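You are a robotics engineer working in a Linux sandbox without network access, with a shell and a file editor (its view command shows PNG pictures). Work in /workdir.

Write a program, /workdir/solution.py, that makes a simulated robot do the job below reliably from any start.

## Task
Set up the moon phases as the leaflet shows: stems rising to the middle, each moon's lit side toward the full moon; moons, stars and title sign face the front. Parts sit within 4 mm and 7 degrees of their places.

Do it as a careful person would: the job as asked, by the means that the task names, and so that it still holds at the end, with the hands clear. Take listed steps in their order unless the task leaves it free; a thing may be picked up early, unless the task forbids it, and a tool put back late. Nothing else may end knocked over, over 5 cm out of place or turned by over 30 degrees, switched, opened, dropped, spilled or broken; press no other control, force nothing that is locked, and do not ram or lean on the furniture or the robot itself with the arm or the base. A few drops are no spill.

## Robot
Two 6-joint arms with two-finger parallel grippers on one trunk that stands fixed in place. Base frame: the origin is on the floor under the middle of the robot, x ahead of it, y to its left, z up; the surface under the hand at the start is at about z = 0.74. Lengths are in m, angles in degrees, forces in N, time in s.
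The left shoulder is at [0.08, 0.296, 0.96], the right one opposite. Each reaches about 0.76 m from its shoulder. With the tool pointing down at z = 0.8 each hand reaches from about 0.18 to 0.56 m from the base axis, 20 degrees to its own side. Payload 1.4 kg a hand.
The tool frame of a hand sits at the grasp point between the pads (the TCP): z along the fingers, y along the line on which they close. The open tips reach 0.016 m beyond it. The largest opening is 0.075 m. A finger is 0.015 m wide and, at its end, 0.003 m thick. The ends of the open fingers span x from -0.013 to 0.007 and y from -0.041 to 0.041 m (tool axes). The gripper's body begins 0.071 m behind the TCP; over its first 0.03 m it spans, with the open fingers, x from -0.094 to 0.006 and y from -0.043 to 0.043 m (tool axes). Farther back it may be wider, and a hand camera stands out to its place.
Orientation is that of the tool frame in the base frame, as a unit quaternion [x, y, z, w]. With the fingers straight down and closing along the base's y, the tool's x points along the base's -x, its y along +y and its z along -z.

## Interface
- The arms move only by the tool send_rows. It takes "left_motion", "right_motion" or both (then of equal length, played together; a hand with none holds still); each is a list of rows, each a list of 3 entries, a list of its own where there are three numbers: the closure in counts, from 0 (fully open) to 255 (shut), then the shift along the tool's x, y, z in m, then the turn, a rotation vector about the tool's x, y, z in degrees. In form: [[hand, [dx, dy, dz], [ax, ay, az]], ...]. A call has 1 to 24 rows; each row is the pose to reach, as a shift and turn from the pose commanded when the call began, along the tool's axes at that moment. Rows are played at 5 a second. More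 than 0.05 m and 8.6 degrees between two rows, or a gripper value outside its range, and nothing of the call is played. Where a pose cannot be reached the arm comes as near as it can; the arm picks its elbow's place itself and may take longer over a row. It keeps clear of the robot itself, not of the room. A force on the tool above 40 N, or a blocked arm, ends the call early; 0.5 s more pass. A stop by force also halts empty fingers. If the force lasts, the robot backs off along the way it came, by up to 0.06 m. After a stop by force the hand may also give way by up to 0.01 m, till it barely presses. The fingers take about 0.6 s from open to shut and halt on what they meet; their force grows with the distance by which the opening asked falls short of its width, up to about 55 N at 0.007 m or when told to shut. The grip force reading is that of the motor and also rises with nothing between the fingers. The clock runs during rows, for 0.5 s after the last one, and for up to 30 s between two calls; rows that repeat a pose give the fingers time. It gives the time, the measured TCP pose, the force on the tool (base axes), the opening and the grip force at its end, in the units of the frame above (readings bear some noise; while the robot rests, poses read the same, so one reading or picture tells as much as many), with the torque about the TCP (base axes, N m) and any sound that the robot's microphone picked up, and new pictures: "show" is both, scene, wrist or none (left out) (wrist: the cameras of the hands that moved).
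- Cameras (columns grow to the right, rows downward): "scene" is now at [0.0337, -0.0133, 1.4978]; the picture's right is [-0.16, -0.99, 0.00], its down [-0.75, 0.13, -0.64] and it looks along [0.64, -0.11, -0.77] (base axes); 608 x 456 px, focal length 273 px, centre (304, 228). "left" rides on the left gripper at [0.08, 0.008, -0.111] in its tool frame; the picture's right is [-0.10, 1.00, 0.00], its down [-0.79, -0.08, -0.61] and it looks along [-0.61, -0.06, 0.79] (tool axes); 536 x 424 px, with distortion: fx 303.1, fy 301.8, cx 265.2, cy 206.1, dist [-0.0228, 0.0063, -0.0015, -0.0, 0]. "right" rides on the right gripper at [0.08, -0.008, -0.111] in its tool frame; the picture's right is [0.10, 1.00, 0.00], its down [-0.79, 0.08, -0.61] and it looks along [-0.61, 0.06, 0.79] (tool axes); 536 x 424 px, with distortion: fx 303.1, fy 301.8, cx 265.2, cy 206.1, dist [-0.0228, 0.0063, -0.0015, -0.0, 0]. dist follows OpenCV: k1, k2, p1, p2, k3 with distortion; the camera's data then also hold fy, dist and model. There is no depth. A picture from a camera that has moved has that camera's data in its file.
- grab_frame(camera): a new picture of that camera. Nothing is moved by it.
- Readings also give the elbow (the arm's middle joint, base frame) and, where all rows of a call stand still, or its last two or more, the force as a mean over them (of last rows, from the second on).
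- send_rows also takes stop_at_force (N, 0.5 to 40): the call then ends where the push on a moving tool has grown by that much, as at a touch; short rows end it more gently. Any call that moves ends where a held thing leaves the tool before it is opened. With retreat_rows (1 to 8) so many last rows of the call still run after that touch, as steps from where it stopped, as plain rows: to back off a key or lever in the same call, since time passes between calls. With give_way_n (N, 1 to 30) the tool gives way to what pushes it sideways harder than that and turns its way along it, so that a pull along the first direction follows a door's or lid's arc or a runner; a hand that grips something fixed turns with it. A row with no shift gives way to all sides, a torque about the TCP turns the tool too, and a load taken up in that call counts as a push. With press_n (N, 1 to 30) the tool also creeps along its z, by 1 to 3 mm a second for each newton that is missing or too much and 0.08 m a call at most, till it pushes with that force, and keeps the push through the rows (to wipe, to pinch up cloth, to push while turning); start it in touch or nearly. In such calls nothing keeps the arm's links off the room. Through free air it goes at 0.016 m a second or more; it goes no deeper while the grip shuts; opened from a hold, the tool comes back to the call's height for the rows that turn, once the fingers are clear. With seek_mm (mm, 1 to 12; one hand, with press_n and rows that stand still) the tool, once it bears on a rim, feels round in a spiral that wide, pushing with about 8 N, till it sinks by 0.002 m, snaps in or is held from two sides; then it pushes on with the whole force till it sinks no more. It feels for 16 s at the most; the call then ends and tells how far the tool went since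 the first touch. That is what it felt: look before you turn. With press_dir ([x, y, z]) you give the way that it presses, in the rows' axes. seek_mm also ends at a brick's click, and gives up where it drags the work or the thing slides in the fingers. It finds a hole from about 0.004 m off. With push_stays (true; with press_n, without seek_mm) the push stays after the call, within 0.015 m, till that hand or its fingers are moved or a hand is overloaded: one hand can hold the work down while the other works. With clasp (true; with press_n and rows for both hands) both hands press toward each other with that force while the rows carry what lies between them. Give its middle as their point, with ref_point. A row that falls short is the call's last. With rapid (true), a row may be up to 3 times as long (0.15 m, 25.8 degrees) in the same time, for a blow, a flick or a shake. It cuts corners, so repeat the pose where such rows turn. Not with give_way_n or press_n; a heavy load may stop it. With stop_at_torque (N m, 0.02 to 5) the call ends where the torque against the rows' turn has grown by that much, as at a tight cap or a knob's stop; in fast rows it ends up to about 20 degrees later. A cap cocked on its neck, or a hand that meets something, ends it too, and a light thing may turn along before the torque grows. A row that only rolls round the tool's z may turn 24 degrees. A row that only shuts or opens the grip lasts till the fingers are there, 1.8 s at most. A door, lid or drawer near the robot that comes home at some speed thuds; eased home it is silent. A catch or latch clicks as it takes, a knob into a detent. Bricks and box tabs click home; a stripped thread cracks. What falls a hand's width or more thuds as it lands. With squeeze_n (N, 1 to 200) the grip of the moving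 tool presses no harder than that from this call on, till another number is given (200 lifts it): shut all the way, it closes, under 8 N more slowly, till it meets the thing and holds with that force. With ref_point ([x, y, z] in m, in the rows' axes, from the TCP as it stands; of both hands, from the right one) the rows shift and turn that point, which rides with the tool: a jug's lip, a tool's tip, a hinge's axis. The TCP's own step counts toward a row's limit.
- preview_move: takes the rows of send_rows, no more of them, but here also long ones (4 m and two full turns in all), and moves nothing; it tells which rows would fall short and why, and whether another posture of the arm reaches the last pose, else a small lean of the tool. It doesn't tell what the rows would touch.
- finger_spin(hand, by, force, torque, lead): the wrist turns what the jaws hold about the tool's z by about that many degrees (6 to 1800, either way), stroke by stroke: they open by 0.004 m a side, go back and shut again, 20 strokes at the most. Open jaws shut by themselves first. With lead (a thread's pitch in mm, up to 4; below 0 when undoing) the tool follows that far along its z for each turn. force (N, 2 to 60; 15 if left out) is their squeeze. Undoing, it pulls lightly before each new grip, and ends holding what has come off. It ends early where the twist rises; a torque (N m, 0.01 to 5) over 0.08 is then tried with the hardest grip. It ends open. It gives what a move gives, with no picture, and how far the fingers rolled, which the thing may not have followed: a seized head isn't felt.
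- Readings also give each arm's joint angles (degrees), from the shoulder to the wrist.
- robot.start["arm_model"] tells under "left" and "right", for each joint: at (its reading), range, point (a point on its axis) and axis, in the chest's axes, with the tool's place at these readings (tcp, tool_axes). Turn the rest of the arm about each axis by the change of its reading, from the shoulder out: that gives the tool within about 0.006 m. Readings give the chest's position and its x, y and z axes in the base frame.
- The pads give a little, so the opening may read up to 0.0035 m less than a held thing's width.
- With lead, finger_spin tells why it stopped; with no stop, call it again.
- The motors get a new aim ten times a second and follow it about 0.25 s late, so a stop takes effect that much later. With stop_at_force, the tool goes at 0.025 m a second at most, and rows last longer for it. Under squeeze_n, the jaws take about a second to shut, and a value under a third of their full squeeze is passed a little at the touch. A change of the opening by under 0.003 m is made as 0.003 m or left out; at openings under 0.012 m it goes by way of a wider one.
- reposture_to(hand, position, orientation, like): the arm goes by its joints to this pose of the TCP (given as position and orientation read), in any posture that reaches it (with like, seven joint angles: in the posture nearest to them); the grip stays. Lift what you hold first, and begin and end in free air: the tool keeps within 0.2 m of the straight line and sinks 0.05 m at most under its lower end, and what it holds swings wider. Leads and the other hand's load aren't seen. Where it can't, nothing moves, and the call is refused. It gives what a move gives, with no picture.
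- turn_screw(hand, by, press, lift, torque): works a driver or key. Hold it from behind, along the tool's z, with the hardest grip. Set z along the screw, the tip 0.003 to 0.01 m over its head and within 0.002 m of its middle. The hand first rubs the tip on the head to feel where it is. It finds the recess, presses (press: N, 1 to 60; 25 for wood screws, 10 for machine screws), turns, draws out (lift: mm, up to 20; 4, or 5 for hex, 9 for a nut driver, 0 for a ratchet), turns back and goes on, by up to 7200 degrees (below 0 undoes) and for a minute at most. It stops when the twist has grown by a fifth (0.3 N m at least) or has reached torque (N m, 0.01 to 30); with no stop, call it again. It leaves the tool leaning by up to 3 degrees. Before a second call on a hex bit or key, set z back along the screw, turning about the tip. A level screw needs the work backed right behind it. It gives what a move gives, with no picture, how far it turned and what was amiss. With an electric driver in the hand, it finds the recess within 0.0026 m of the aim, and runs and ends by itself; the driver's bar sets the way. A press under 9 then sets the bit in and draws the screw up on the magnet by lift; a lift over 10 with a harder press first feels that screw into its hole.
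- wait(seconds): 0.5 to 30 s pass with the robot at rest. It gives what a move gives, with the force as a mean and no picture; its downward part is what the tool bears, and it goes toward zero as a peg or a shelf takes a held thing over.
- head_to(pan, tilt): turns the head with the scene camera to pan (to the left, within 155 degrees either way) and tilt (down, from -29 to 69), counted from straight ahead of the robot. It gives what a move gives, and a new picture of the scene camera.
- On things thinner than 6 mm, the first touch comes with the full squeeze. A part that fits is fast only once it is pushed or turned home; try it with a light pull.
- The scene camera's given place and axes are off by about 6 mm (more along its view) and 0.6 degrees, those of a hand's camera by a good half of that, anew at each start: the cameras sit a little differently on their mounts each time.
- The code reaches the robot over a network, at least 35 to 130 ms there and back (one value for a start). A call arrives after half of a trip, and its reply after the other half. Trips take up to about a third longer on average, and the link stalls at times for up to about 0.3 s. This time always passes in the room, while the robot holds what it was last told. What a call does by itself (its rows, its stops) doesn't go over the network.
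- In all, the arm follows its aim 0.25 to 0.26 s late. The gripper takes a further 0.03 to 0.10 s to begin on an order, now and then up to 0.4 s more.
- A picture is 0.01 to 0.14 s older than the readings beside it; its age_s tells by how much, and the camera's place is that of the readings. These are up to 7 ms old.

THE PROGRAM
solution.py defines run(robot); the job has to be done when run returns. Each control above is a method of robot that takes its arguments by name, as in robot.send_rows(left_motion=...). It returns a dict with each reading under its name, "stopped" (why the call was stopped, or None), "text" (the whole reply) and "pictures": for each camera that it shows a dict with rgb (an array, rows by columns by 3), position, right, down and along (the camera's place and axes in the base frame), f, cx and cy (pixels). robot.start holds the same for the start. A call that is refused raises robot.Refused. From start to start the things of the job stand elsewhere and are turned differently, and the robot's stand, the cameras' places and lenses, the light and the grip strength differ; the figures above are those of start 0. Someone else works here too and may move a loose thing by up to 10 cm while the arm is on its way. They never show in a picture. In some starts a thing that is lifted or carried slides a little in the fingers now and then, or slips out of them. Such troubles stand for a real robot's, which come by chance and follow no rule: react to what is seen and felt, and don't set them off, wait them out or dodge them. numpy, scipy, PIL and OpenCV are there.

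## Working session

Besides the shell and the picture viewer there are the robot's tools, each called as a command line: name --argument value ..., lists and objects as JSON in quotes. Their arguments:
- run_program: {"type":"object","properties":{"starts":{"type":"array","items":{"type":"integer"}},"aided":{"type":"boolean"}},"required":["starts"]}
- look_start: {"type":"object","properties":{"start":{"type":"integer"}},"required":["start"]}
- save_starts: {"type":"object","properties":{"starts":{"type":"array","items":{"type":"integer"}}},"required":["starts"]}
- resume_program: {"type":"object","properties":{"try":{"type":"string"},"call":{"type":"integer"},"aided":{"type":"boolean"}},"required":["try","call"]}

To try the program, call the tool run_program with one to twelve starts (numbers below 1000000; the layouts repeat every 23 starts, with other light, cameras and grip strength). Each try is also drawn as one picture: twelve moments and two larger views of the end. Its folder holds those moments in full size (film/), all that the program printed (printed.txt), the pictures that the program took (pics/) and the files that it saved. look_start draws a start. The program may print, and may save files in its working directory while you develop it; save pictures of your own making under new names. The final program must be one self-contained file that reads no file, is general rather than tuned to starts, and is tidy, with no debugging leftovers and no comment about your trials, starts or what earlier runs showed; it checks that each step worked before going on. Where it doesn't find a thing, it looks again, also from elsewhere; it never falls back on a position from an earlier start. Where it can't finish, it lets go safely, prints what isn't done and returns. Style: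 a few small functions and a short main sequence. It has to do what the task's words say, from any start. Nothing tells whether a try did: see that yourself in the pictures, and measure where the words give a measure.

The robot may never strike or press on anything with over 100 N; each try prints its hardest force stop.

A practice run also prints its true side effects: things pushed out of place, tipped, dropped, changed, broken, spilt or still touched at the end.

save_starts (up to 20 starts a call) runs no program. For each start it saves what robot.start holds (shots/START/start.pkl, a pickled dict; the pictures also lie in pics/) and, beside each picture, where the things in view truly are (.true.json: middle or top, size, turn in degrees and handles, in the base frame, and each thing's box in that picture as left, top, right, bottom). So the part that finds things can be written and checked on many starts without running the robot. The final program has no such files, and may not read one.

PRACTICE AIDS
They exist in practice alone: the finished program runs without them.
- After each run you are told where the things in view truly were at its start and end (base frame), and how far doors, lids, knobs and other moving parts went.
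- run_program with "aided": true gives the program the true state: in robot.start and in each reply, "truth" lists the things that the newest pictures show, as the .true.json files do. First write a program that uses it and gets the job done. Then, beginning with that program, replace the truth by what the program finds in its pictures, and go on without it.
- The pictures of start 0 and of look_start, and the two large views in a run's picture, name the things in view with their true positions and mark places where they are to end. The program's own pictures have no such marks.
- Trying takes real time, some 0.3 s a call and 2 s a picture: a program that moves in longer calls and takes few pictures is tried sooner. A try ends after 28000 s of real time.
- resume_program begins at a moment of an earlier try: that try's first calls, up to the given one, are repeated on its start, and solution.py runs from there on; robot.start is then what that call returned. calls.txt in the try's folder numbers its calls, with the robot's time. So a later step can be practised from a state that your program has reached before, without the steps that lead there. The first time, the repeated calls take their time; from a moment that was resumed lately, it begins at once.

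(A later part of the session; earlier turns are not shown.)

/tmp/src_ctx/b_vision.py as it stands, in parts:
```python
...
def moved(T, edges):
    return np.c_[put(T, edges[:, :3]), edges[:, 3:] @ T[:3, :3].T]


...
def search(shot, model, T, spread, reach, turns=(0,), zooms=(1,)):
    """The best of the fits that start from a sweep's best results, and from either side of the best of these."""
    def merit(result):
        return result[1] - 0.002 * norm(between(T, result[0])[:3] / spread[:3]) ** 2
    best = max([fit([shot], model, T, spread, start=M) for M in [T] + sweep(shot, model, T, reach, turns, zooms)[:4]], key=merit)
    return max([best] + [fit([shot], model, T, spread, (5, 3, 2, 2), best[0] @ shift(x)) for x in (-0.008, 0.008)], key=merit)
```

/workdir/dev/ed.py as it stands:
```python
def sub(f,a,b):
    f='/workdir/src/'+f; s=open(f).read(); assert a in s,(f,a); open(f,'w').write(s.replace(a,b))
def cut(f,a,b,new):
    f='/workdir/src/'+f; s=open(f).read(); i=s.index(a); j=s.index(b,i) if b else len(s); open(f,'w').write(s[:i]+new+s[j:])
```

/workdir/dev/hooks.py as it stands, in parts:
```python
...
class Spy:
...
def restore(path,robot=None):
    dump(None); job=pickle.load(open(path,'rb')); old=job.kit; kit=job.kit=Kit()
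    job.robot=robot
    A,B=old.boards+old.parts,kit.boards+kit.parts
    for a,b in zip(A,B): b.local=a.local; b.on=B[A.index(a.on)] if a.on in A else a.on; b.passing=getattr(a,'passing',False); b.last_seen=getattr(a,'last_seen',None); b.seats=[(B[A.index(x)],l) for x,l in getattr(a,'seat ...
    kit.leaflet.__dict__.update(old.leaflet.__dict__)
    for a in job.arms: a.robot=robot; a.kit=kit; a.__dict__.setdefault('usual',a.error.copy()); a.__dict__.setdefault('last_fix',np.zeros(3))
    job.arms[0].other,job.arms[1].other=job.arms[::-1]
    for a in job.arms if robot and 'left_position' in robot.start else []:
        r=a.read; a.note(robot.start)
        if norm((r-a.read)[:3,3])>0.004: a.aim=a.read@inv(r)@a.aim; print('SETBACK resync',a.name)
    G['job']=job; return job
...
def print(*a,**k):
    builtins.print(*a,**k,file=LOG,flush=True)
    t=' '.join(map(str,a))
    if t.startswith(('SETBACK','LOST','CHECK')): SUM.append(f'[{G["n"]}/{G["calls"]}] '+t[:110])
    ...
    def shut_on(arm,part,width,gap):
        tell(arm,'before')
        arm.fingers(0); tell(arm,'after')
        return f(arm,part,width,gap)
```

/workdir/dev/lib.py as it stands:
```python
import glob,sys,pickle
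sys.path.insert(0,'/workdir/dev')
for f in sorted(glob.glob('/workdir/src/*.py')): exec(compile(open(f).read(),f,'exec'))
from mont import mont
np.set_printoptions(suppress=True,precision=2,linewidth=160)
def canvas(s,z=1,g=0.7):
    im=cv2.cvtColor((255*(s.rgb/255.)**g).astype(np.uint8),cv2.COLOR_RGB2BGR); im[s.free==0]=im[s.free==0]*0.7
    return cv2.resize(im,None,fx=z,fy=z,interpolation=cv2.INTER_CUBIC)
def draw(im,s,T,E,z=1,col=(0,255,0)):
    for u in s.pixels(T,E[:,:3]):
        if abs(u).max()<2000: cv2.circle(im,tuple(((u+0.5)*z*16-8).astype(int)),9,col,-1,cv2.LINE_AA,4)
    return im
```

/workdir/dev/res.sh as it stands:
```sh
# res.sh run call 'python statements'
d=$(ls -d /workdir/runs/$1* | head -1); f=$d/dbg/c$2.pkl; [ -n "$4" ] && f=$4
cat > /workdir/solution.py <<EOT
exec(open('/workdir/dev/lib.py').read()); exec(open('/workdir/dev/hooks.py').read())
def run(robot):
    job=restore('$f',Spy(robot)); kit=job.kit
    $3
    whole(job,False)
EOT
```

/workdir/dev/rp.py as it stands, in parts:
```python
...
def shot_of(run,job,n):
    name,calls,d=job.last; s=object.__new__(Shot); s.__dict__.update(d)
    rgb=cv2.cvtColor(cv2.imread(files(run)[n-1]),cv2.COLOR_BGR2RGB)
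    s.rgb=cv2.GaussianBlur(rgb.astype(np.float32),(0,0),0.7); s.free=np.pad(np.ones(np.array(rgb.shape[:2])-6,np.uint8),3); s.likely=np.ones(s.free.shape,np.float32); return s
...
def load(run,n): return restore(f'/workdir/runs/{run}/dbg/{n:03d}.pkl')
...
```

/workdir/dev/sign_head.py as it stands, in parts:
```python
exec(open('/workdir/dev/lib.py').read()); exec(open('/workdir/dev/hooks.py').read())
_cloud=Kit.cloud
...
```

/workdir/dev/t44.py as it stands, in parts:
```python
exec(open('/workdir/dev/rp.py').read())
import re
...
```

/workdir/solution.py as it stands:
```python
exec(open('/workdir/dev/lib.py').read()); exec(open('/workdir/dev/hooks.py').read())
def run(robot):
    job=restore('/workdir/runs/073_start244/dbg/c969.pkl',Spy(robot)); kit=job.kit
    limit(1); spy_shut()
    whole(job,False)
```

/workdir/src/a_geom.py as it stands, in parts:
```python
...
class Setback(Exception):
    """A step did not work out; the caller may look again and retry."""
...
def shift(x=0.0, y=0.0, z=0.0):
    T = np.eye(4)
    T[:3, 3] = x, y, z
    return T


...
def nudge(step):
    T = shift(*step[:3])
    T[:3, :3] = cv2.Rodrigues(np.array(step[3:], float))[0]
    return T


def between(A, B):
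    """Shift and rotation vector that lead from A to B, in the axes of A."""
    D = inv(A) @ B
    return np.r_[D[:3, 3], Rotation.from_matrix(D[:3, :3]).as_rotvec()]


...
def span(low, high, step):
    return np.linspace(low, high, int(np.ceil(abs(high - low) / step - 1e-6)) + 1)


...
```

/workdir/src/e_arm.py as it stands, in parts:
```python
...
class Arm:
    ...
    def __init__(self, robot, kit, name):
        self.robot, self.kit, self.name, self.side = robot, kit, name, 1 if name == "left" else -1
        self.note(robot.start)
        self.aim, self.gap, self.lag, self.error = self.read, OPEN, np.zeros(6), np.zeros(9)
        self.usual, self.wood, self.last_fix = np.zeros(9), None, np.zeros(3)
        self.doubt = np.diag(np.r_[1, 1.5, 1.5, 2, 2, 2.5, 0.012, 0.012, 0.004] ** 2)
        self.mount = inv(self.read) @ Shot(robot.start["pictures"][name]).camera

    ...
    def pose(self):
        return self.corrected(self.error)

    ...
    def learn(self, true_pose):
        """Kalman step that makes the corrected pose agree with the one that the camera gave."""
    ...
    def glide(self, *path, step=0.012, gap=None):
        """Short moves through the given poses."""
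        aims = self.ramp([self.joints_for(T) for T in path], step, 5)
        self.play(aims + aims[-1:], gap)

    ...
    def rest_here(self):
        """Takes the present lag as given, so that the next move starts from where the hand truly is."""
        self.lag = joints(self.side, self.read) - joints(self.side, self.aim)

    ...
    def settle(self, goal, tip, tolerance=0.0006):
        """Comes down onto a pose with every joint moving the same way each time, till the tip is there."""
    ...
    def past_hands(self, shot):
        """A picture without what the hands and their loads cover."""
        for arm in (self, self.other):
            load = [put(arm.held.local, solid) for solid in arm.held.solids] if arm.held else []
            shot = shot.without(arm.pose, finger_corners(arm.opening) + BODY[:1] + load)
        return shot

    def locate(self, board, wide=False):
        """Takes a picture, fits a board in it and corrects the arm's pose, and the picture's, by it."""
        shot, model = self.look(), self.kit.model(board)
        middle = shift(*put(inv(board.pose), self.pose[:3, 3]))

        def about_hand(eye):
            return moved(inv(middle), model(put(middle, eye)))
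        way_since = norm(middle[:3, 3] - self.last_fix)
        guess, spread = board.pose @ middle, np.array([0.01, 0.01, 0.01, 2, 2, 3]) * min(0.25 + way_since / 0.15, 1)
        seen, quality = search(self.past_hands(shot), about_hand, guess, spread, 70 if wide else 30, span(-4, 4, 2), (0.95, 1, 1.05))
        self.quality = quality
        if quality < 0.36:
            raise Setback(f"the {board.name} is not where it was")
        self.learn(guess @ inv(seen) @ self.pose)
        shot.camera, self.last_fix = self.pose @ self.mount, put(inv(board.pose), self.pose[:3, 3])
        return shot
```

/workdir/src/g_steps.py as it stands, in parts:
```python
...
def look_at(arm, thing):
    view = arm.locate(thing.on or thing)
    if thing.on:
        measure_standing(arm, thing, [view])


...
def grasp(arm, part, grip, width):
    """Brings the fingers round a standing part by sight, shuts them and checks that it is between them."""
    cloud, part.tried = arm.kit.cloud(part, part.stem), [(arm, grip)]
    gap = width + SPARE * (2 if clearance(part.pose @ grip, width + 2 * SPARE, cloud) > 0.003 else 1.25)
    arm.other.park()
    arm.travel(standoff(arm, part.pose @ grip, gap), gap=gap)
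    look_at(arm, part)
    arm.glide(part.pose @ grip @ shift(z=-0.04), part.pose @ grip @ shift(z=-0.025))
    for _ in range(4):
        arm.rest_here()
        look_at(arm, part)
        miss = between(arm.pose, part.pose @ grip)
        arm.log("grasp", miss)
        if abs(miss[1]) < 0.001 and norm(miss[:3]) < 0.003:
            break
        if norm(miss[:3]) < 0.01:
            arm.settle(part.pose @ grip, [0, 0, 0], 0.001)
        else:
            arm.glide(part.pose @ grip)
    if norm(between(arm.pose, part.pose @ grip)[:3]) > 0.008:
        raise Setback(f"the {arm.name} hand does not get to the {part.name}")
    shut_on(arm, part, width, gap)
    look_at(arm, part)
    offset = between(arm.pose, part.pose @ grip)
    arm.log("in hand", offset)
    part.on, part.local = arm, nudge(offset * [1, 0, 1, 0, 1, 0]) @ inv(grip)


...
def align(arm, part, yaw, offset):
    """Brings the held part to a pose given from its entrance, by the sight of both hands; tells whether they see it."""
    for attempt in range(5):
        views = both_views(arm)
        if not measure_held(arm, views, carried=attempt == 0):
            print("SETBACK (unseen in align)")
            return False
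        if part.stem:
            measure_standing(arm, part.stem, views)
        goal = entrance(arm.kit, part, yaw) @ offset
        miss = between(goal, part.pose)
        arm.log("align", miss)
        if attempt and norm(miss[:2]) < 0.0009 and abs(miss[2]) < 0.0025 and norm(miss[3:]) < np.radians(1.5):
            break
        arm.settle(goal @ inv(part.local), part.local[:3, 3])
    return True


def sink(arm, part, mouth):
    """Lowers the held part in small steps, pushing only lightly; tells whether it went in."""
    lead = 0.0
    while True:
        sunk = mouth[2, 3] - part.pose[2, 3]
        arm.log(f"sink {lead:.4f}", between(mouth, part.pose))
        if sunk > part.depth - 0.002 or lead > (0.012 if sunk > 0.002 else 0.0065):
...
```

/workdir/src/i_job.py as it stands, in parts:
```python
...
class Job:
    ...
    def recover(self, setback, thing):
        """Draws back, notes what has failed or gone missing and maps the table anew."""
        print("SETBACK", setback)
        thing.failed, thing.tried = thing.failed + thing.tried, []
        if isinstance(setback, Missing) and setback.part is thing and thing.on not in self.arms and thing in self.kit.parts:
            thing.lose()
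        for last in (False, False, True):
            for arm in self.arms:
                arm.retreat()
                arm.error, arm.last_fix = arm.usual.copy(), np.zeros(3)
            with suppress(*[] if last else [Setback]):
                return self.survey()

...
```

View /workdir/v/a.png

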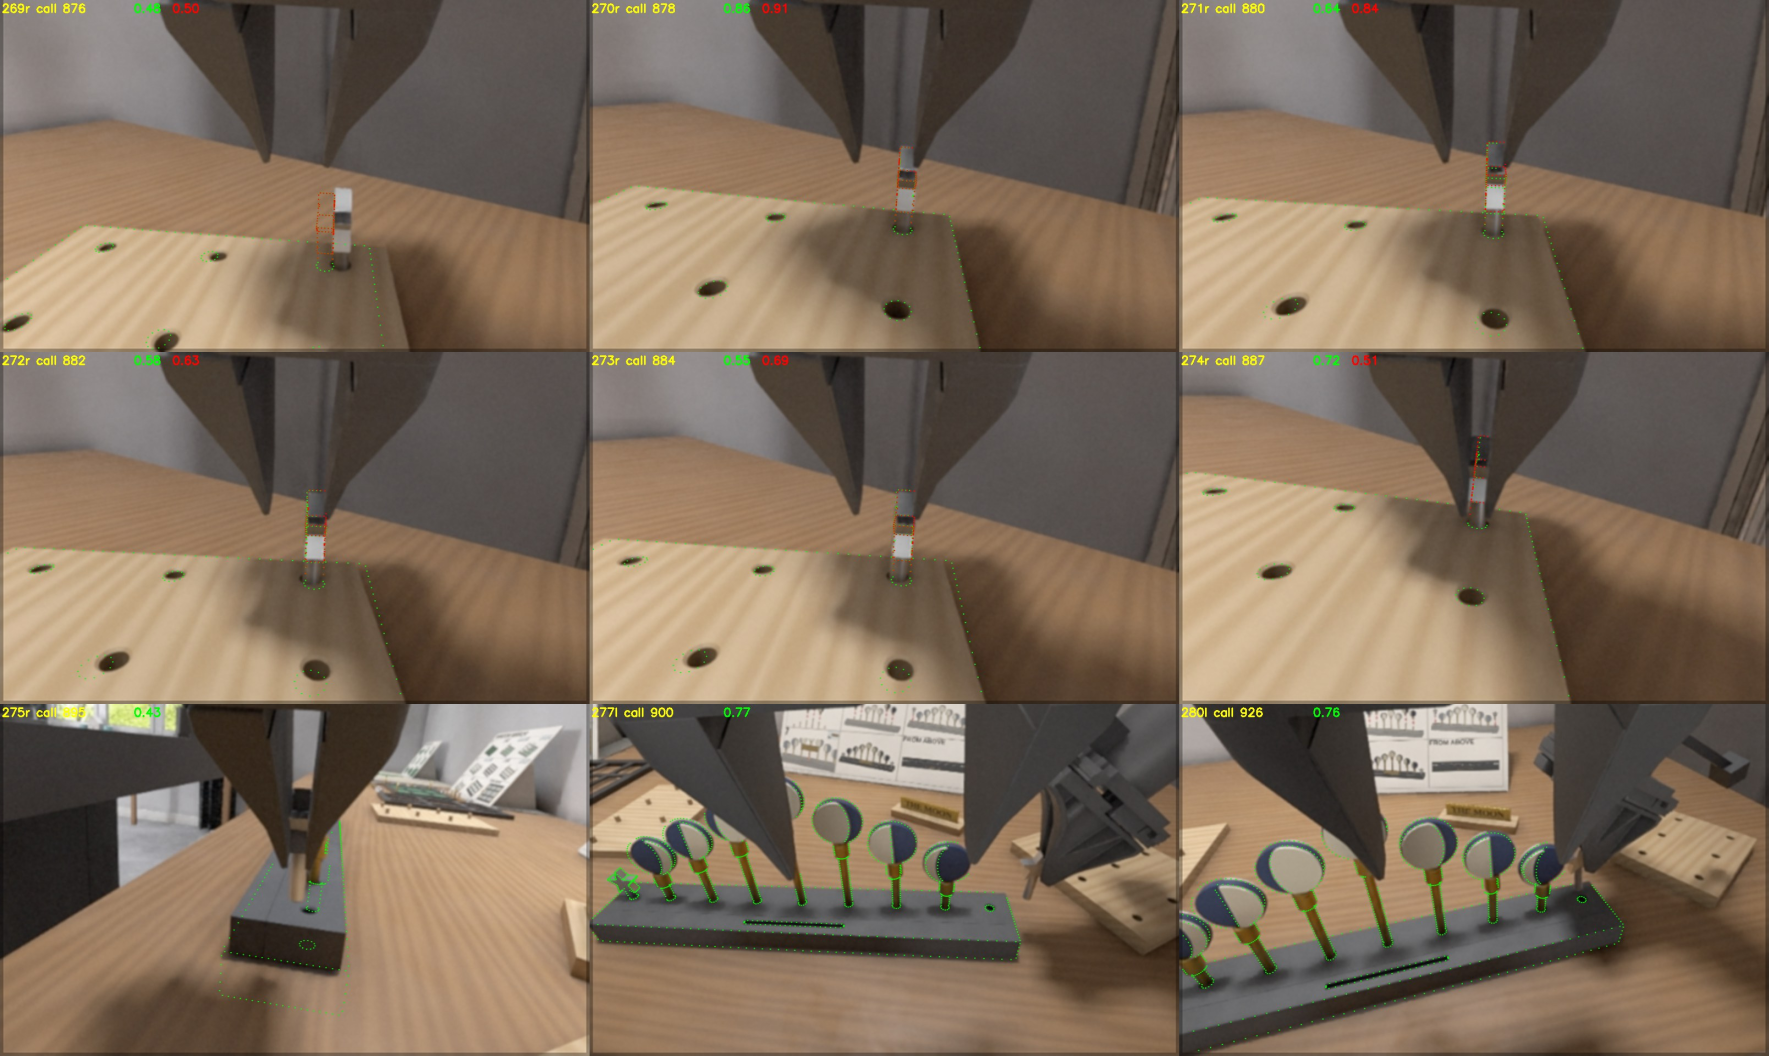

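```bash
cd /workdir; cat > dev/t45.py <<'E'
import re,glob,numpy as np
np.set_printoptions(suppress=True,precision=2,linewidth=170)
rows=[]
vec=lambda l:np.array([float(x) for x in re.findall(r'\[([^\]]*)\]',l)[-1].split()])
for f in sorted(glob.glob('/workdir/runs/06[57]*/dbg/log.txt')+glob.glob('/workdir/runs/07[3-9]*/dbg/log.txt')):
    L=open(f).read().split('\n'); cur=None
    for k,l in enumerate(L):
        if re.match(r'  \[\d+\] . grasp',l):
            if cur is None or k-cur['k']>3:
                j=k-2
                if ' q ' not in L[j]: cur=None; continue
                cur=dict(run=f.split('/')[3],n=int(re.match(r'  \[(\d+)',L[j]).group(1)),q=float(re.search(r' q (\S+)',L[j]).group(1)),c=vec(L[j]),c2=vec(L[k-1]),m=[],hand=None); rows.append(cur)
            cur['k']=k; cur['m'].append(vec(l))
        if ' in hand ' in l and cur and k-cur['k']<5: cur['hand']=vec(l)
print(len(rows))
P=lambda n,v:print(n,np.percentile(v,[0,1,5,50,95,99,100]))
P('q',[r['q'] for r in rows]); P('corr',[np.linalg.norm(r['c'][:3]) for r in rows]); P('corr2',[np.linalg.norm(r['c2'][:3]) for r in rows])
P('lat0',[abs(r['m'][0][1]) for r in rows]); P('lat1',[abs(r['m'][1][1]) for r in rows if len(r['m'])>1]); P('last',[np.linalg.norm(r['m'][-1][:3]) for r in rows]); print(np.bincount([len(r['m']) for r in rows]))
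P('hand',[np.linalg.norm(r['hand'][:3]) for r in rows if r['hand'] is not None])
for r in rows:
    if r['q']<0.56 or np.linalg.norm(r['c2'][:3])>8 or np.linalg.norm(r['m'][-1][:3])>4 or r['hand'] is not None and np.linalg.norm(r['hand'][:3])>6 or abs(r['m'][0][1])>6.5:
        print(r['run'],r['n'],r['q'],r['c'][:3],r['c2'][:3],[list(m[:3].round().astype(int).tolist()) for m in r['m']],r['hand'] is not None and r['hand'][:3])
E
python dev/t45.py
```

```text
451
q [0.48 0.58 0.66 0.84 0.94 0.97 0.98]
corr [ 0.41  0.73  1.26  4.16 10.93 13.24 17.26]
corr2 [ 0.1   0.2   0.32  0.94  2.42  3.28 12.04]
lat0 [ 0.    0.    0.1   1.4   4.65  9.8  16.9 ]
lat1 [ 0.    0.    0.    0.8   2.46  4.92 10.4 ]
last [ 0.1   0.25  0.51  1.32  2.69 14.39 24.29]
[  0   2 270 112  67]
hand [ 0.14  0.3   0.5   1.4   2.97  3.74 19.92]
065_start236 12 0.9 [1.7 2.5 5. ] [-1.   1.3 -1.1] [[-4, 1, 26], [-2, 1, 1], [2, -3, 1], [-4, 1, 0]] [ 1.7 -0.4 -1.8]
067_start245 129 0.64 [-4.6 -0.7 -7.2] [-0.1  0.3 -0.2] [[-21, -11, 5], [-2, 1, 0]] False
067_start245 138 0.52 [-1.2 -1.1 -0.8] [-0.2 -2.1  0. ] [[-13, -17, 6]] False
067_start245 141 0.58 [-0.9  1.2 -0.1] [-0.4  0.4 -0.2] [[-22, -8, 3], [0, 2, -1]] False
067_start245 150 0.58 [-1.   1.1  0.5] [-0.1 -0.6 -0.2] [[-23, -10, 3], [2, 0, 0]] [1.9 0.4 0.1]
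067_start245 160 0.69 [-2.2 -3.2  0.8] [ 0.  -1.4  0.8] [[-5, -10, 23], [-2, -8, 16], [-6, -7, 22]] False
067_start245 164 0.55 [-1.8 -0.8  0.5] [ 0.1 -2.4  0.1] [[0, 7, 22]] False
067_start245 171 0.59 [-1.8 -1.2 -0.1] [ 0.1 -2.2  0.2] [[-1, 8, 22], [-1, 0, 0]] [-1.1  0.1 -0.5]
067_start245 212 0.76 [0.7 1.2 2.3] [ 1.4  1.6 -0.7] [[4, -7, 15], [2, -2, 0], [-1, 0, -2]] [-1.7  0.1 -3.9]
067_start245 239 0.7 [0.  0.8 2.4] [-0.7  0.2 -0.2] [[-2, -7, 28], [-3, 3, -1], [0, 0, 0]] [-0.9 -0.4  0.1]
067_start245 247 0.78 [-2.3 -6.5 -5.3] [ 0.6 -1.8  0.5] [[1, 9, 20], [2, -1, 0]] [ 1.7 -0.8 -0.6]
067_start245 262 0.84 [11.9 -1.4  4.7] [-0.1 -0.1  0.4] [[0, 7, 20], [-2, -1, -1]] [-2.5 -0.2  0.4]
067_start245 289 0.79 [ 0.1 -2.2  0.4] [-0.1  0.8 -0.2] [[-1, -10, 24], [-3, 0, -1], [-1, 1, 0]] [-0.3  0.3 -0.6]
067_start245 305 0.75 [0.6 4.2 0.3] [-1.9  0.7 -0.7] [[2, -10, 28], [0, 2, -2], [0, 0, -1]] [-0.2 -0.  -0.1]
067_start245 431 0.71 [ 1.1 -0.5  0. ] [ 0.7 -0.7 -1.2] [[1, -6, 26], [2, -5, 16], [2, -5, 16], [2, -5, 16]] False
067_start245 444 0.89 [ 2.2 -3.8 -6.4] [0.9 0.  0.2] [[-5, -10, 12], [-5, -10, 12], [-5, -6, 11], [-4, -6, 12]] False
067_start245 449 0.6 [ 2.  -4.4 -5.3] [ 0.1 -0.1  0.3] [[-4, -9, 13], [-4, -8, 12], [-3, -8, 13], [-2, -9, 12]] False
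073_start230 305 0.81 [-3.6  2.5  2. ] [-0.   0.5  0.9] [[2, 1, 29], [0, 2, 0], [5, 0, 1], [-5, 0, -2]] [0.1 0.2 0.4]
073_start239 269 0.48 [11.4  1.4  8.2] [10.9  1.1 -5. ] [[-1, -10, 20], [3, -9, 9], [4, -9, 5], [3, -8, 7]] [-19.4  -2.7  -3.6]
```

```bash
cd /workdir; cat > dev/t46.py <<'E'
exec(open('/workdir/dev/rp.py').read())
import time
for run,n,b in eval(sys.argv[1]):
    j=load(run,n); s=shot_of(run,j,n); a=[a for a in j.arms if a.name==j.last[0]][0]; board=j.kit.boards[b]
    model=j.kit.model(board); middle=shift(*put(inv(board.pose),a.pose[:3,3])); ah=lambda eye:moved(inv(middle),model(put(middle,eye)))
    guess=board.pose@middle; sp=np.array([0.01,0.01,0.01,2,2,3]); sh=a.past_hands(s); T=guess
    for k in range(3):
        t=time.time(); T,q=search(sh,ah,T,sp,30,span(-4,4,2),(0.95,1,1.05)); d=between(guess,T); print(run,n,k,'%.2f'%q,d[:3]*1000,np.degrees(d[3:]),'%.1fs'%(time.time()-t))
    T,q=search(sh,ah,guess,sp,70,span(-4,4,2),(0.95,1,1.05)); d=between(guess,T); print('  wide %.2f'%q,d[:3]*1000,np.degrees(d[3:]))
E
python dev/t46.py "[('073_start239',269,1),('073_start239',275,0)]"; grep -n "stem rack q" runs/073_start239/dbg/log.txt | sed -n '28,48p' | cut -c1-100; cat dev/build.py
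```

```text
073_start239 269 0 0.48 [ -4.45 -10.92  -7.72] [-3.26 -1.7  -2.93] 0.2s
073_start239 269 1 0.86 [-10.7  -18.01  -0.86] [-3.5  -0.12 -3.15] 0.2s
073_start239 269 2 0.86 [-10.69 -18.    -0.82] [-3.5  -0.08 -3.16] 0.2s
  wide 0.87 [ -9.5  -18.25  -1.12] [-3.37  0.21 -3.06]
073_start239 275 0 0.43 [-11.79   7.74 -10.52] [-2.11 -1.45 -2.52] 0.6s
073_start239 275 1 0.50 [ 5.89  8.43 -2.16] [-4.52 -0.37 -2.32] 0.6s
073_start239 275 2 0.49 [ 5.94  8.57 -2.16] [-4.68 -0.24 -2.3 ] 0.6s
  wide 0.24 [-1.88  3.62 -6.99] [-3.06 -1.29  0.26]
270:  [91] r stem rack q 0.84 [ 0.1  0.8 -0.3 -0.1 -0.  -0.1]
305:  [101] r stem rack q 0.86 [ 0.7  3.5  0.7 -0.5 -0.2 -0.1]
306:  [102] r stem rack q 0.83 [ 0.4 -0.6 -0.3 -0.1 -0.1  0.1]
308:  [103] r stem rack q 0.83 [ 0.3  0.1 -0.4 -0.   0.1 -0.2]
311:  [104] r stem rack q 0.79 [ 0.3  0.3 -0.5  0.2 -0.2  0.3]
729:  [248] r stem rack q 0.86 [-1.1  3.1  1.  -0.3  0.2  0.4]
730:  [249] r stem rack q 0.87 [ 0.3  2.1 -0.3 -0.1 -0.  -0.1]
732:  [250] r stem rack q 0.81 [ 0.3 -0.  -0.  -0.2  0.1  0.1]
735:  [251] r stem rack q 0.82 [ 0.3 -0.3  0.2  0.1  0.  -0. ]
790:  [269] r stem rack q 0.48 [11.4  1.4  8.2 -4.4  1.7 -0.1]
791:  [270] r stem rack q 0.86 [10.9  1.1 -5.  -0.3 -1.4 -0.1]
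793:  [271] r stem rack q 0.64 [-2.   5.  -2.1  0.6 -0.7  2. ]
795:  [272] r stem rack q 0.58 [-0.7  4.3 -1.2 -0.1 -0.   1.5]
797:  [273] r stem rack q 0.55 [-0.5  3.1  1.3 -0.1  0.1  0.4]
800:  [274] r stem rack q 0.72 [ 9.6 14.   2.7  0.9 -0.2 -1.4]
import glob,re,ast,builtins,sys
src=''.join(open(f).read() for f in sorted(glob.glob('/workdir/src/*.py')))
drop=re.compile(r'^\s*(arm\.log\(|self\.arms\[0\]\.log\(|print\((?!"Gave up|"Not done)|board\.score =|self\.quality =|arms\[0\]\.merit =|if -1 < best\[0\]|chosen = way)')
out='\n'.join(l for l in src.split('\n') if not drop.match(l))
tree=ast.parse(out); open(sys.argv[1] if len(sys.argv)>1 else '/workdir/solution.py','w').write(out)
loads=[n.id for n in ast.walk(tree) if isinstance(n,ast.Name) and isinstance(n.ctx,ast.Load)]+[n.attr for n in ast.walk(tree) if isinstance(n,ast.Attribute) and isinstance(n.ctx,ast.Load)]
for f in ast.walk(tree):
    if isinstance(f,(ast.FunctionDef,ast.ClassDef)) and f.name not in loads and f.name not in('run','__init__'): print('unused def',f.name)
    if isinstance(f,ast.FunctionDef):
        st={n.id for n in ast.walk(f) if isinstance(n,ast.Name) and isinstance(n.ctx,ast.Store)}|{a.arg for a in f.args.args}
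        ld={n.id for n in ast.walk(f) if isinstance(n,ast.Name) and isinstance(n.ctx,ast.Load)}
        if st-ld-{'_','self'}: print('unused in',f.name,st-ld-{'_','self'})
stores={n.id for n in ast.walk(tree) if isinstance(n,ast.Name) and isinstance(n.ctx,ast.Store)}|{n.name for n in ast.walk(tree) if isinstance(n,(ast.FunctionDef,ast.ClassDef,ast.ExceptHandler))}|{n.arg for n in ast.walk(tree) if isinstance(n,ast.arg)}|{(n.asname or n.name) for n in ast.walk(tree) if isinstance(n,ast.alias)}
print('undefined',{n.id for n in ast.walk(tree) if isinstance(n,ast.Name)}-stores-set(dir(builtins)),'unused names',{s for s in stores if s and s not in loads}-{'_','run','__init__'})
print('unused attrs',{n.attr for n in ast.walk(tree) if isinstance(n,ast.Attribute) and isinstance(n.ctx,ast.Store)}-set(loads))
print(len(out.split('\n')),'lines; longest',max(map(len,out.split('\n'))))
```

```bash
cd /workdir; cat > dev/t47.py <<'E'
import re,glob,numpy as np
np.set_printoptions(suppress=True,precision=2,linewidth=170)
rows=[]
for f in sorted(glob.glob('/workdir/runs/06[3-9]*/dbg/log.txt')+glob.glob('/workdir/runs/07*/dbg/log.txt')):
    for l in open(f):
        m=re.match(r'  \[(\d+)\] (.) (.*) q (\S+) \[(.*)\]',l)
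        if m and int(m.group(1))>4: v=np.array(m.group(5).split(),float); rows.append((f.split('/')[3],int(m.group(1)),m.group(2),m.group(3),float(m.group(4)),np.linalg.norm(v[:2]),v))
print(len(rows)); print(np.percentile([r[5] for r in rows],[50,90,99,99.9,100]),np.percentile([r[4] for r in rows],[0,0.1,1,5,10,50]))
for r in rows:
    if r[5]>13 or r[4]<0.45: print(*r[:5],r[6])
E
python dev/t47.py | cut -c1-110
```

```text
6441
[ 0.71  3.61  9.23 14.71 22.29] [0.   0.   0.53 0.65 0.69 0.82]
063_start12 33 r stand 0.0 [ 0.  0.  0. -0. -0. -0.]
064_start22 49 r stem rack 0.0 [ 0.  0.  0.  0. -0.  0.]
064_start22 65 r stem rack 0.0 [ 0.  0.  0.  0. -0.  0.]
064_start22 81 r stem rack 0.0 [ 0.  0.  0. -0. -0. -0.]
065_start234 104 r stem rack 0.0 [ 0.  0.  0.  0. -0. -0.]
065_start234 112 r stem rack 0.0 [ 0.  0.  0.  0. -0. -0.]
065_start234 144 r stem rack 0.0 [ 0.  0.  0.  0. -0.  0.]
065_start234 152 r stem rack 0.0 [0. 0. 0. 0. 0. 0.]
065_start238 236 r stem rack 0.89 [10.3 11.3  8.  -1.2 -0.9  0.8]
067_start245 140 l moon rack 0.28 [ 0.  0.  0. -0.  0. -0.]
067_start245 162 l moon rack 0.38 [-18.4 -10.3  -4.4  -0.7  -0.3  -1.3]
067_start245 312 r stem rack 0.85 [13.6 -0.6 -0.1 -1.2  1.4  1.3]
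067_start245 476 l stand 0.0 [ 0.  0.  0. -0.  0.  0.]
067_start246 305 r stand 0.45 [ 15.2 -16.3  12.3  -1.1  -0.    1.1]
067_start246 316 r stand 0.43 [-1.  -4.2 -3.2 -0.4  0.   0.3]
067_start246 318 r stand 0.43 [-0.1  0.1  0.   0.  -0.  -0. ]
067_start246 713 r stand 0.72 [  2.  -18.4   4.2  -2.    0.1  -0. ]
067_start246 725 r stand 0.69 [ 2.7 14.4 -5.   2.2 -0.1 -0.2]
067_start246 813 r stand 0.52 [  2.2 -14.6   3.6  -1.6   0.1  -0.3]
067_start246 973 r stand 0.55 [  2.3 -14.    2.5  -1.7   0.   -0.2]
072_start246 193 r stand 0.38 [-1.7  0.1  0.2 -0.1  0.1 -0.5]
072_start246 205 r stand 0.0 [ 0.  0.  0. -0.  0.  0.]
072_start246 225 r stand 0.0 [ 0.  0.  0.  0.  0. -0.]
072_start246 245 r stand 0.0 [0. 0. 0. 0. 0. 0.]
072_start246 265 r stand 0.0 [ 0.  0.  0. -0.  0. -0.]
072_start246 334 r stand 0.51 [-7.  12.3  6.8  0.1 -1.6 -3.2]
072_start246 380 r stand 0.0 [ 0.  0.  0. -0. -0. -0.]
072_start246 414 r stand 0.0 [ 0.  0.  0. -0. -0.  0.]
072_start246 436 r stand 0.0 [ 0.  0.  0.  0. -0. -0.]
072_start246 462 r stand 0.0 [ 0.  0.  0. -0.  0. -0.]
072_start246 500 r stand 0.0 [ 0.  0.  0.  0. -0.  0.]
072_start246 510 r stand 0.58 [13.1 -0.8 -2.4 -1.4 -1.4 -3. ]
072_start246 520 r stand 0.0 [ 0.  0.  0.  0.  0. -0.]
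073_start233 278 l stand 0.82 [-15.8  11.2  -4.5  -0.2   0.5   0.5]
073_start239 274 r stem rack 0.72 [ 9.6 14.   2.7  0.9 -0.2 -1.4]
073_start239 275 r stand 0.43 [ -7.4 -12.5   9.9   0.1  -1.5  -3.3]
073_start239 276 r stand 0.44 [ 0.  -0.1  0.  -0.  -0.1 -0.1]
073_start244 581 l stand 0.19 [ 0.  0.  0. -0.  0. -0.]
```

```bash
cd /workdir; sed -i 's/if r\[5\]>13 or r\[4\]<0.45:/if 0.45<=r[4]<0.56:/' dev/t47.py; python dev/t47.py | cut -c1-90 | grep -v "start24[56]"
```

```text
6441
[ 0.71  3.61  9.23 14.71 22.29] [0.   0.   0.53 0.65 0.69 0.82]
063_start12 13 r stand 0.54 [ 2.3 -5.7 -3.5  0.5 -0.2 -1.3]
063_start12 67 r stand 0.54 [-2.2 -1.6 -0.4  0.6  0.4 -1. ]
063_start12 101 l stand 0.49 [-2.4 -2.1  2.1 -0.1  0.3  1. ]
065_start234 313 r stand 0.52 [ 0.3  0.6  0.9 -0.1 -0.4 -0.2]
065_start234 413 l stand 0.52 [ 1.1 -1.4 -0.9  0.5  0.3 -1.1]
065_start234 414 l stand 0.46 [ 1.4  1.7  0.3 -0.1 -0.4  0.5]
065_start234 415 l stand 0.55 [-0.3 -1.1 -1.   0.3 -0.5 -0.3]
065_start234 417 l stand 0.55 [ 1.2 -0.6 -1.   0.2 -0.2 -0.3]
065_start234 418 l stand 0.54 [-1.7 -2.4  0.9 -0.8  0.4  1.4]
065_start236 6 l moon rack 0.5 [ 1.5 -0.9  2.  -0.5  0.9  0.4]
067_start237 206 l moon rack 0.54 [-0.7  0.1 -0.7 -0.1 -0.  -0.1]
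067_start242 199 r stand 0.53 [ 0.5  1.1 -0.7 -0.  -0.5 -0. ]
067_start243 160 l stand 0.53 [-0.1 -1.2  0.3  0.5 -0.2  0.3]
067_start247 286 r stand 0.53 [-1.5  0.   1.3 -0.2 -0.1  0.7]
067_start247 287 r stand 0.5 [ 0.6 -1.7  0.2 -0.6  0.2  0.4]
067_start247 326 r stand 0.54 [-0.6  2.6  3.3 -0.1 -0.3  0.3]
073_start233 261 r stand 0.51 [-0.3  1.  -1.1  0.6 -0.2 -0.4]
073_start239 269 r stem rack 0.48 [11.4  1.4  8.2 -4.4  1.7 -0.1]
073_start239 273 r stem rack 0.55 [-0.5  3.1  1.3 -0.1  0.1  0.4]
073_start239 327 r stand 0.55 [ 1.7 -0.6 -0.7  0.6  0.3  0.3]
073_start241 225 l stand 0.54 [-0.3 -0.2  0.2  0.  -0.1 -0.1]
```

```bash
cd /workdir; python - <<'E'
exec(open('/workdir/dev/ed.py').read())
cut('e_arm.py','''        seen, quality = search(self.past_hands(shot), about_hand, guess, spread, 70''','''        shot.camera, self.last_fix =''','''        seek = partial(search, self.past_hands(shot), about_hand, spread=spread, turns=span(-4, 4, 2), zooms=(0.95, 1, 1.05))
        seen, quality = seek(guess, reach=70 if wide else 30)
        if quality < 0.6:
            again, better = seek(seen, reach=30)
            seen, quality = (again, better) if better > quality + 0.1 else (seen, quality)
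        self.quality = quality
        true_pose = guess @ inv(seen) @ self.pose
        off = norm((true_pose - self.pose)[:2, 3])
        if quality < 0.36 + 8 * min(off, 0.02) or off > 0.018 and board in self.located:
            raise Setback(f"the {board.name} is not where it was")
        self.learn(true_pose)
        self.located.add(board)
''')
sub('e_arm.py','''        self.usual, self.wood, self.last_fix = np.zeros(9), None, np.zeros(3)''','''        self.usual, self.wood, self.last_fix, self.located = np.zeros(9), None, np.zeros(3), set()''')
sub('e_arm.py','''        """Takes a picture, fits a board in it and corrects the arm's pose, and the picture's, by it."""''','''        """Takes a picture, fits a board in it and corrects the arm's pose, and the picture's, by it.

        A board that this hand has found since the last setback and now finds far off has been moved.
        """''')
sub('i_job.py','''arm.error, arm.last_fix = arm.usual.copy(), np.zeros(3)''','''arm.error, arm.last_fix, arm.located = arm.usual.copy(), np.zeros(3), set()''')
cut('g_steps.py','''    for _ in range(4):
        arm.rest_here()
        look_at(arm, part)''','''    part.on, part.local = arm, nudge(offset''','''    for attempt in range(5):
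        arm.rest_here()
        look_at(arm, part)
        miss = between(arm.pose, part.pose @ grip)
        arm.log("grasp", miss)
        if abs(miss[1]) < 0.001 and norm(miss[:3]) < 0.003 or attempt > 2 and norm(miss[:3]) < 0.0055:
            break
        if abs(miss[1]) > max(0.005, (gap - width) / 2 - 0.002):
            arm.glide(arm.pose @ shift(z=min(0, miss[2] - 0.04)), *[part.pose @ grip @ shift(z=-back) for back in (0.04, 0.025)])
        elif norm(miss[:3]) < 0.01:
            arm.settle(part.pose @ grip, [0, 0, 0], 0.001)
        else:
            arm.glide(part.pose @ grip)
    else:
        raise Setback(f"the {arm.name} hand does not get to the {part.name}")
    shut_on(arm, part, width, gap)
    look_at(arm, part)
    offset = between(arm.pose, part.pose @ grip)
    arm.log("in hand", offset)
    if norm(offset[:3]) > 0.009:
        raise Setback(f"the {part.name} sits badly in the {arm.name} hand")
''')
s=open('/workdir/dev/hooks.py').read()
s=s.replace("a.__dict__.setdefault('last_fix',np.zeros(3))","a.__dict__.setdefault('last_fix',np.zeros(3)); a.located=set()").replace("    job.robot=robot\n","    job.robot=robot; job.sign_read=False\n")
open('/workdir/dev/hooks.py','w').write(s)
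E
grep -n "def retreat" -A12 src/e_arm.py; sed -n '/^def grasp/,/^def release/p' src/g_steps.py
```

```text
169:    def retreat(self):
170-        """Stops pushing and draws back: upward with a load, else along the opened fingers."""
171-        with suppress(Setback):
172-            self.relax()
173-            if self.held:
174-                self.draw_up(0.025)
175-            elif not self.parked:
176-                self.fingers(max(self.gap, self.opening + SPARE))
177-                self.glide(self.pose @ shift(z=-0.035))
178-
179-    def way_room(self, way, gap, cloud, load):
180-        """How much more room than needed there is on a way through joint vectors; less is needed near its ends."""
181-        legs = [a + (b - a) * k for a, b in zip(way, way[1:]) for k in span(0, 1, 3 / (abs(b - a).max() + 3))]
def grasp(arm, part, grip, width):
    """Brings the fingers round a standing part by sight, shuts them and checks that it is between them."""
    cloud, part.tried = arm.kit.cloud(part, part.stem), [(arm, grip)]
    gap = width + SPARE * (2 if clearance(part.pose @ grip, width + 2 * SPARE, cloud) > 0.003 else 1.25)
    arm.other.park()
    arm.travel(standoff(arm, part.pose @ grip, gap), gap=gap)
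    look_at(arm, part)
    arm.glide(part.pose @ grip @ shift(z=-0.04), part.pose @ grip @ shift(z=-0.025))
    for attempt in range(5):
        arm.rest_here()
        look_at(arm, part)
        miss = between(arm.pose, part.pose @ grip)
        arm.log("grasp", miss)
        if abs(miss[1]) < 0.001 and norm(miss[:3]) < 0.003 or attempt > 2 and norm(miss[:3]) < 0.0055:
            break
        if abs(miss[1]) > max(0.005, (gap - width) / 2 - 0.002):
            arm.glide(arm.pose @ shift(z=min(0, miss[2] - 0.04)), *[part.pose @ grip @ shift(z=-back) for back in (0.04, 0.025)])
        elif norm(miss[:3]) < 0.01:
            arm.settle(part.pose @ grip, [0, 0, 0], 0.001)
        else:
            arm.glide(part.pose @ grip)
    else:
        raise Setback(f"the {arm.name} hand does not get to the {part.name}")
    shut_on(arm, part, width, gap)
    look_at(arm, part)
    offset = between(arm.pose, part.pose @ grip)
    arm.log("in hand", offset)
    if norm(offset[:3]) > 0.009:
        raise Setback(f"the {part.name} sits badly in the {arm.name} hand")
    part.on, part.local = arm, nudge(offset * [1, 0, 1, 0, 1, 0]) @ inv(grip)


def release(arm, part, width, watched=False):
```

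```bash
cd /workdir; python - <<'E'
exec(open('/workdir/dev/ed.py').read())
sub('g_steps.py','''    for attempt in range(5):
        arm.rest_here()
        look_at(arm, part)''','''    for tolerance in (0.0035, 0.0035, 0.0035, 0.005, 0.008):
        arm.rest_here()
        look_at(arm, part)''')
sub('g_steps.py','''        if abs(miss[1]) < 0.001 and norm(miss[:3]) < 0.003 or attempt > 2 and norm(miss[:3]) < 0.0055:''','''        if norm(miss[:3] * [1, 3, 1]) < tolerance:''')
E
bash dev/res.sh 073_start244 969 "limit(4)"
```

```text
(no output)
```

resume_program --try "073_start244" --call 969 --aided true

```text
start 244: the program ran to its end; ended at 1576 s after 165 calls; force stops 0; side effects: none; picture: runs/075_start244/film.png
truly, at the start (base frame, m): slate stand middle [0.512, 0.049, 0.753], turned -76.0 degrees; shortest stem middle [0.338, -0.289, 0.769], turned 97.0 degrees; crescent moon middle [0.467, 0.341, 0.783], turned 70.0 degrees; short stem middle [0.396, -0.227, 0.78], turned 97.0 degrees; half moon middle [0.559, 0.458, 0.783], turned 114.0 degrees; tall stem middle [0.473, -0.329, 0.791], turned 97.0 degrees; gibbous moon middle [0.388, 0.4, 0.783], turned -66.0 degrees; tallest stem middle [0.467, -0.274, 0.802], turned 97.0 degrees; full moon middle [0.498, 0.448, 0.783], turned -66.0 degrees; tall stem middle [0.409, -0.336, 0.791], turned 97.0 degrees; gibbous moon middle [0.534, 0.39, 0.783], turned 149.0 degrees; short stem middle [0.461, -0.22, 0.78], turned 97.0 degrees; half moon middle [0.402, 0.334, 0.783], turned 138.0 degrees; shortest stem middle [0.332, -0.235, 0.769], turned 97.0 degrees; crescent moon middle [0.439, 0.433, 0.783], turned -66.0 degrees; star pin middle [0.344, -0.344, 0.772], turned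 -83.0 degrees
truly, at the end (base frame, m): slate stand middle [0.449, 0.042, 0.753], turned -75.0 degrees; shortest stem middle [0.497, -0.101, 0.773], turned 131.0 degrees; crescent moon middle [0.496, -0.1, 0.815], turned 105.0 degrees; short stem middle [0.484, -0.052, 0.784], turned 151.0 degrees; half moon middle [0.484, -0.051, 0.837], turned 105.0 degrees; tall stem middle [0.446, 0.092, 0.795], turned 146.0 degrees; gibbous moon middle [0.446, 0.092, 0.858], turned -76.0 degrees; tallest stem middle [0.459, 0.044, 0.806], turned 120.0 degrees; full moon middle [0.459, 0.044, 0.88], turned -74.0 degrees; gibbous moon middle [0.47, -0.003, 0.859], turned 105.0 degrees; short stem middle [0.434, 0.14, 0.784], turned 134.0 degrees; half moon middle [0.434, 0.139, 0.837], turned -75.0 degrees; shortest stem middle [0.421, 0.189, 0.773], turned 144.0 degrees; crescent moon middle [0.421, 0.188, 0.815], turned -75.0 degrees; star pin middle [0.508, -0.145, 0.776], turned 104.0 degrees; star pin middle [0.41, 0.233, 0.776], turned -73.0 degrees
[43/163] CHECK ['gibbous moon 1.7mm yaw 0 tilt 4', 'half moon 1.1mm yaw 0 tilt 3', 'half moon 2.5mm yaw 0 tilt 4', 'cre
```

```bash
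cd /workdir; d=$(ls -d runs/075*); grep -v "new spot\| q 0\.[6-9]\|final\|TRUE\|  lit" $d/dbg/log.txt | cut -c1-150 | head -90
```

```text
PART 0 16 title sign
   found title sign 0.8879377431906614 [395.29  18.5  752.67] 80.84403532589184 spot [392.5   2.5 752. ]
   flat 0.4843172256688155
   legible [0.   0.86 0.   0.31]
   at rest [395.64  18.3  751.75] 90.0
retrieve title sign right True [ 47.   -12.12  14.  ] [-0.62 -0.   -0.78]
  [8] r loose 0.82 3 [ 2.  -0.7  1.6 -1.6  1.1  0.2]
  [9] r loose 0.85 [-0.4 -0.5  0.3  0.1 -0.1 -0.1]
  [10] r loose 0.77 [-0.  -0.2 -0.5  0.1 -0.1 -0.1]
   opening 0.027
  [10] r in hand [-1.7  1.8  3.2 -0.1  0.3 -0.5]
hand over [ 0.34 -0.06  1.  ] 0 [-21.04   0.    32.91] 0.004 10.000000000000012
  [13] l loose 0.37 3 [-18.8   9.1   6.9   0.7  -0.6  -6.3]
  [14] l loose 0.46 [ 0.2  0.1  0.1 -0.   0.  -0.5]
  [15] l loose 0.48 [ 0.3  0.5  0.1 -0.1  0.1 -0.6]
   opening 0.0039
  [15] l in hand [-4.4  0.4 -0.1 -0.3 -0.2  1.1]
   place 0
      merits [(array([ 47., 137.,  21.,  52.]), np.float64(-36.0)), (array([ 95., 138.,  36.,  42.]), np.float64(32.0))] [12.62 -0.9  -5.56]
  [18] l hand [0.69 0.86 0.69] 138.0 [-0.1  0.1  0.2  0.  -0.   0. ]
  [18] l align [ 8.3 -5.1  8.  -1.4 -1.5 -0.2]
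      merits [(array([ 97., 138.,  33.,  40.]), np.float64(32.0))] [-0.  0.  0.]
  [20] l hand [0.7  0.82 0.62] 138.0 [-0.6  0.2  1.2 -0.3 -0.2  0.2]
  [20] l align [-1.   1.5 -0.3  1.1  0.2  0.2]
      merits [(array([112., 141.,  33.,  41.]), np.float64(45.0))] [ 0. -0. -0.]
  [22] l hand [0.79 0.8  0.65] 141.0 [-0.5  0.2  0.5  0.  -0.1  0. ]
  [22] l align [ 1.1 -1.1  0.3 -0.2 -0.3 -0.4]
      merits [(array([102., 140.,  36.,  41.]), np.float64(38.0))] [ 0. -0.  0.]
  [24] l hand [0.73 0.88 0.63] 140.0 [-0.3  0.1  0.3  0.1 -0.   0. ]
  [24] l align [-0.7  1.1  0.1  0.7  0.2  0.1]
      merits [(array([110., 142.,  33.,  41.]), np.float64(42.0))] [ 0. -0.  0.]
  [26] l hand [0.77 0.8  0.65] 142.0 [-0.1  0.   0.1  0.  -0.1 -0. ]
  [26] l align [ 1.4  0.1  0.6 -0.  -0.2  0.1]
  [26] l slot [-0.2  1.2  1.1 12.2  1.1  0. ]
  [26] l slot [ 2.5  0.6  1.3 12.1  3.2  0.4]
  [26] l slot [ 2.   0.  -1.1 13.1  1.7  0.7]
  [26] l slot [-1.8  1.4 -2.1 14.3 -1.4  0.1]
  [26] l slot [-2.1  1.5 -2.6 14.2 -1.4 -0. ]
  [26] l slot [ 0.5 -0.5 -5.7 12.7  2.2  0.1]
  [26] l slot [-0.5  1.4 -5.4 13.9  0.7  0.3]
      merits [(array([59., 99., 26., 29.]), np.float64(14.0))] [-0.  0. -0.]
  [28] l hand [0.59 0.9  0.62] 99.0 [-0.  -0.   0.1 -0.1 -0.1 -0. ]
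   ends [-49.75   1.04   3.18  50.25   1.11   4.24]
  [30] l stands [-0.1 -0.2 -0.3 -0.7 -0.2 -0.1]
   tight way left -0.006 clear -0.001 at 0.0 arms 0.265 gibbous moon in travel
        off 0.25391609953584154
   sign read True
PART 125 14 star
 twist star left 0.008 tilt 35 [-0.    0.    0.05] -3.7035120726212654 -3.7035120726212654 0.722551653252643
  [36] l grasp [ 0.8 -1.6 27.8  0.7  0.9  1. ]
  [37] l grasp [-0.4 -0.4  1.5  0.8 -0.4  1.4]
   opening 0.0081
  [38] l in hand [-0.2  0.   1.5  1.  -1.2  1.6]
  [38] l swing -0.4 [-0.1 -0.2  0.4  0.2 -0.   0.4]
  [39] l stands [-0.   0.  -0.1  0.1  1.3  1.2]
        off 0.3602571012375476
   sign read True
CHECK ['gibbous moon 1.7mm yaw 0 tilt 4', 'half moon 1.1mm yaw 0 tilt 3', 'half moon 2.5mm yaw 0 tilt 4', 'crescent moon 1.5mm yaw 0 tilt 3', 'crescen
```

```bash
cd /workdir; python dev/dv.py 075_start244 3 0.55 10 11 12 13 14 15; sed -n '/^def grasp/,/^def release/p' src/g_steps.py | tail -5; cat src/f_plan.py
```

```text
        raise Setback(f"the {part.name} sits badly in the {arm.name} hand")
    part.on, part.local = arm, nudge(offset * [1, 0, 1, 0, 1, 0]) @ inv(grip)


def release(arm, part, width, watched=False):


# ---------------------------------------------------------------- choosing grips


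def comfort(arm, poses, gap, cloud, load=None):
    """1 or more where the poses are easy to reach and have room, 0 or less where they cannot be had."""
    score = min(arm.ease(np.array(poses)).min() / 10, 1.3)
    for T in poses:
        if score > 0:
            score = min(score, (arm.clearance(T, gap, cloud, load) + 0.002) / 0.011)
    return score


def blindness(arm, T, spot, cloud):
    """A penalty for a spot that the hand's camera would not see well."""
    camera = T @ arm.mount
    ray = put(inv(camera), spot)
    P = put(inv(camera), cloud)
    share = P @ ray / (ray @ ray)
    ahead = (share > 0) & (share < 1 - 0.02 / norm(ray))
    free = norm(P - share[:, None] * ray, axis=1)[ahead].min(initial=1)
    return max(0, np.degrees(np.arctan2(-ray[1], ray[2])) - 27) / 6 + max(0, 0.012 - free) / 0.012


def near(cloud, T, radius=0.3):
    return cloud[norm(cloud - T[:3, 3], axis=1) < radius]


def way_in(T):
    return [T @ shift(z=-back) for back in (0, 0.02, 0.045)]


def pick_options(arm, part, grip, width, cloud):
    """The best comfort with which a part can be lifted in this grip, and the part's turn for it."""
    options = []
    for yaw in range(0, 360, 10) if part.period == 0 else [0]:
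        T = part.pose @ turn("z", yaw) @ grip
        score = comfort(arm, way_in(T) + [shift(z=0.03) @ T], width + SPARE, cloud)
        if score > 0:
            score *= 1 - 0.5 * min(blindness(arm, T, put(T, [0, 0, 0.02]), cloud), 1)
        options.append((score - 0.002 * abs(joints(arm.side, T)[4:]).sum(), yaw))
    return max(options)


def place_options(arm, part, grip, width, cloud):
    """The best merit with which a part can be set in, and by how much it is then turned from its place."""
    options, place = [], arm.kit.stand.pose @ part.place
    for yaw in [0] if part.lean else range(-180, 180, 10):
        T = place @ turn("z", yaw) @ turn("x", part.lean) @ grip
        over = shift(z=part.depth + 0.015) @ T
        score = comfort(arm, way_in(T) + [over], width + SPARE, cloud)
        if score > 0:
            left = abs(wrap(yaw, part.period)) if part.period else 0
            hidden = blindness(arm, shift(z=part.depth + 0.004) @ T, put(place, [0, 0, part.depth - 0.004]), cloud)
            score -= min(hidden, 1) + 0.25 * (left > 0) + left / 400 + 0.002 * abs(joints(arm.side, T)[4:]).sum()
        else:
            score = -3 + min(arm.ease(np.array([T, over])).min() / 10, clearance(T, width + SPARE, cloud) / 0.005, 0)
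        options.append((score, yaw))
    return max(options)


def plan_transfer(arms, part):
    """The arm, grip, width and turn that take a part to its place most comfortably."""
    kit, best = arms[0].kit, (-3, None)
    cloud = kit.cloud(part)
    here, there = near(cloud, part.pose), near(kit.cloud(part, part.stem), kit.stand.pose @ part.place)
    for arm, (grip, width) in itertools.product(arms, part.grips):
        picking, pick_yaw = pick_options(arm, part, grip, width, here)
        if picking > 0:
            placing = place_options(arm, part, grip, width, there)[0]
            merit = (min(picking, placing) + 0.3 * (picking + placing) - lean_of(grip @ turn("y", 180)) / 150
                     - grip[2, 3] * 2 - part.misgiving(arm, grip))
            if merit > best[0]:
                best = merit, (arm, grip, width, pick_yaw)
    if best[1] is None:
        raise Blocked(f"no grip takes the {part.name} to its place")
    arms[0].merit = best[0]
    return best[1]


def plan_twist(arms, part, angle):
    """The arm, grip and swing that turn a part in its seat by the angle, or as far toward it as can be."""
    cloud, best = near(arms[0].kit.cloud(part, part.stem), part.pose), (-9, None)
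    for arm, (grip, width) in itertools.product(arms, part.grips):
        start = min(comfort(arm, way_in(part.pose @ grip), width + SPARE, cloud), 1)
        hidden = min(blindness(arm, part.pose @ grip, put(part.pose, [0, 0, part.middle]), cloud), 1)
        for total in (angle, angle - part.period * np.sign(angle)):
            score = start
            for swing in span(0, total, 10)[1:]:
                if score > 0:
                    score = min(score, comfort(arm, way_in(part.pose @ turn("z", swing) @ grip), width + SPARE, cloud))
                left = abs(wrap(angle - swing, part.period))
                merit = (score - 0.4 * (left > 1) - left / 90 - abs(swing) / 900 - 0.3 * hidden
                         - lean_of(grip @ turn("y", 180)) / 150 - 5 * width - part.misgiving(arm, grip))
                if score > 0 and left < max(0.9 * abs(angle), 1) and merit > best[0]:
                    best = merit, (arm, grip, width, swing)
    if best[1] is None:
        raise Blocked(f"no grip turns the {part.name} to the front")
    arms[0].merit = best[0]
    return best[1]
```

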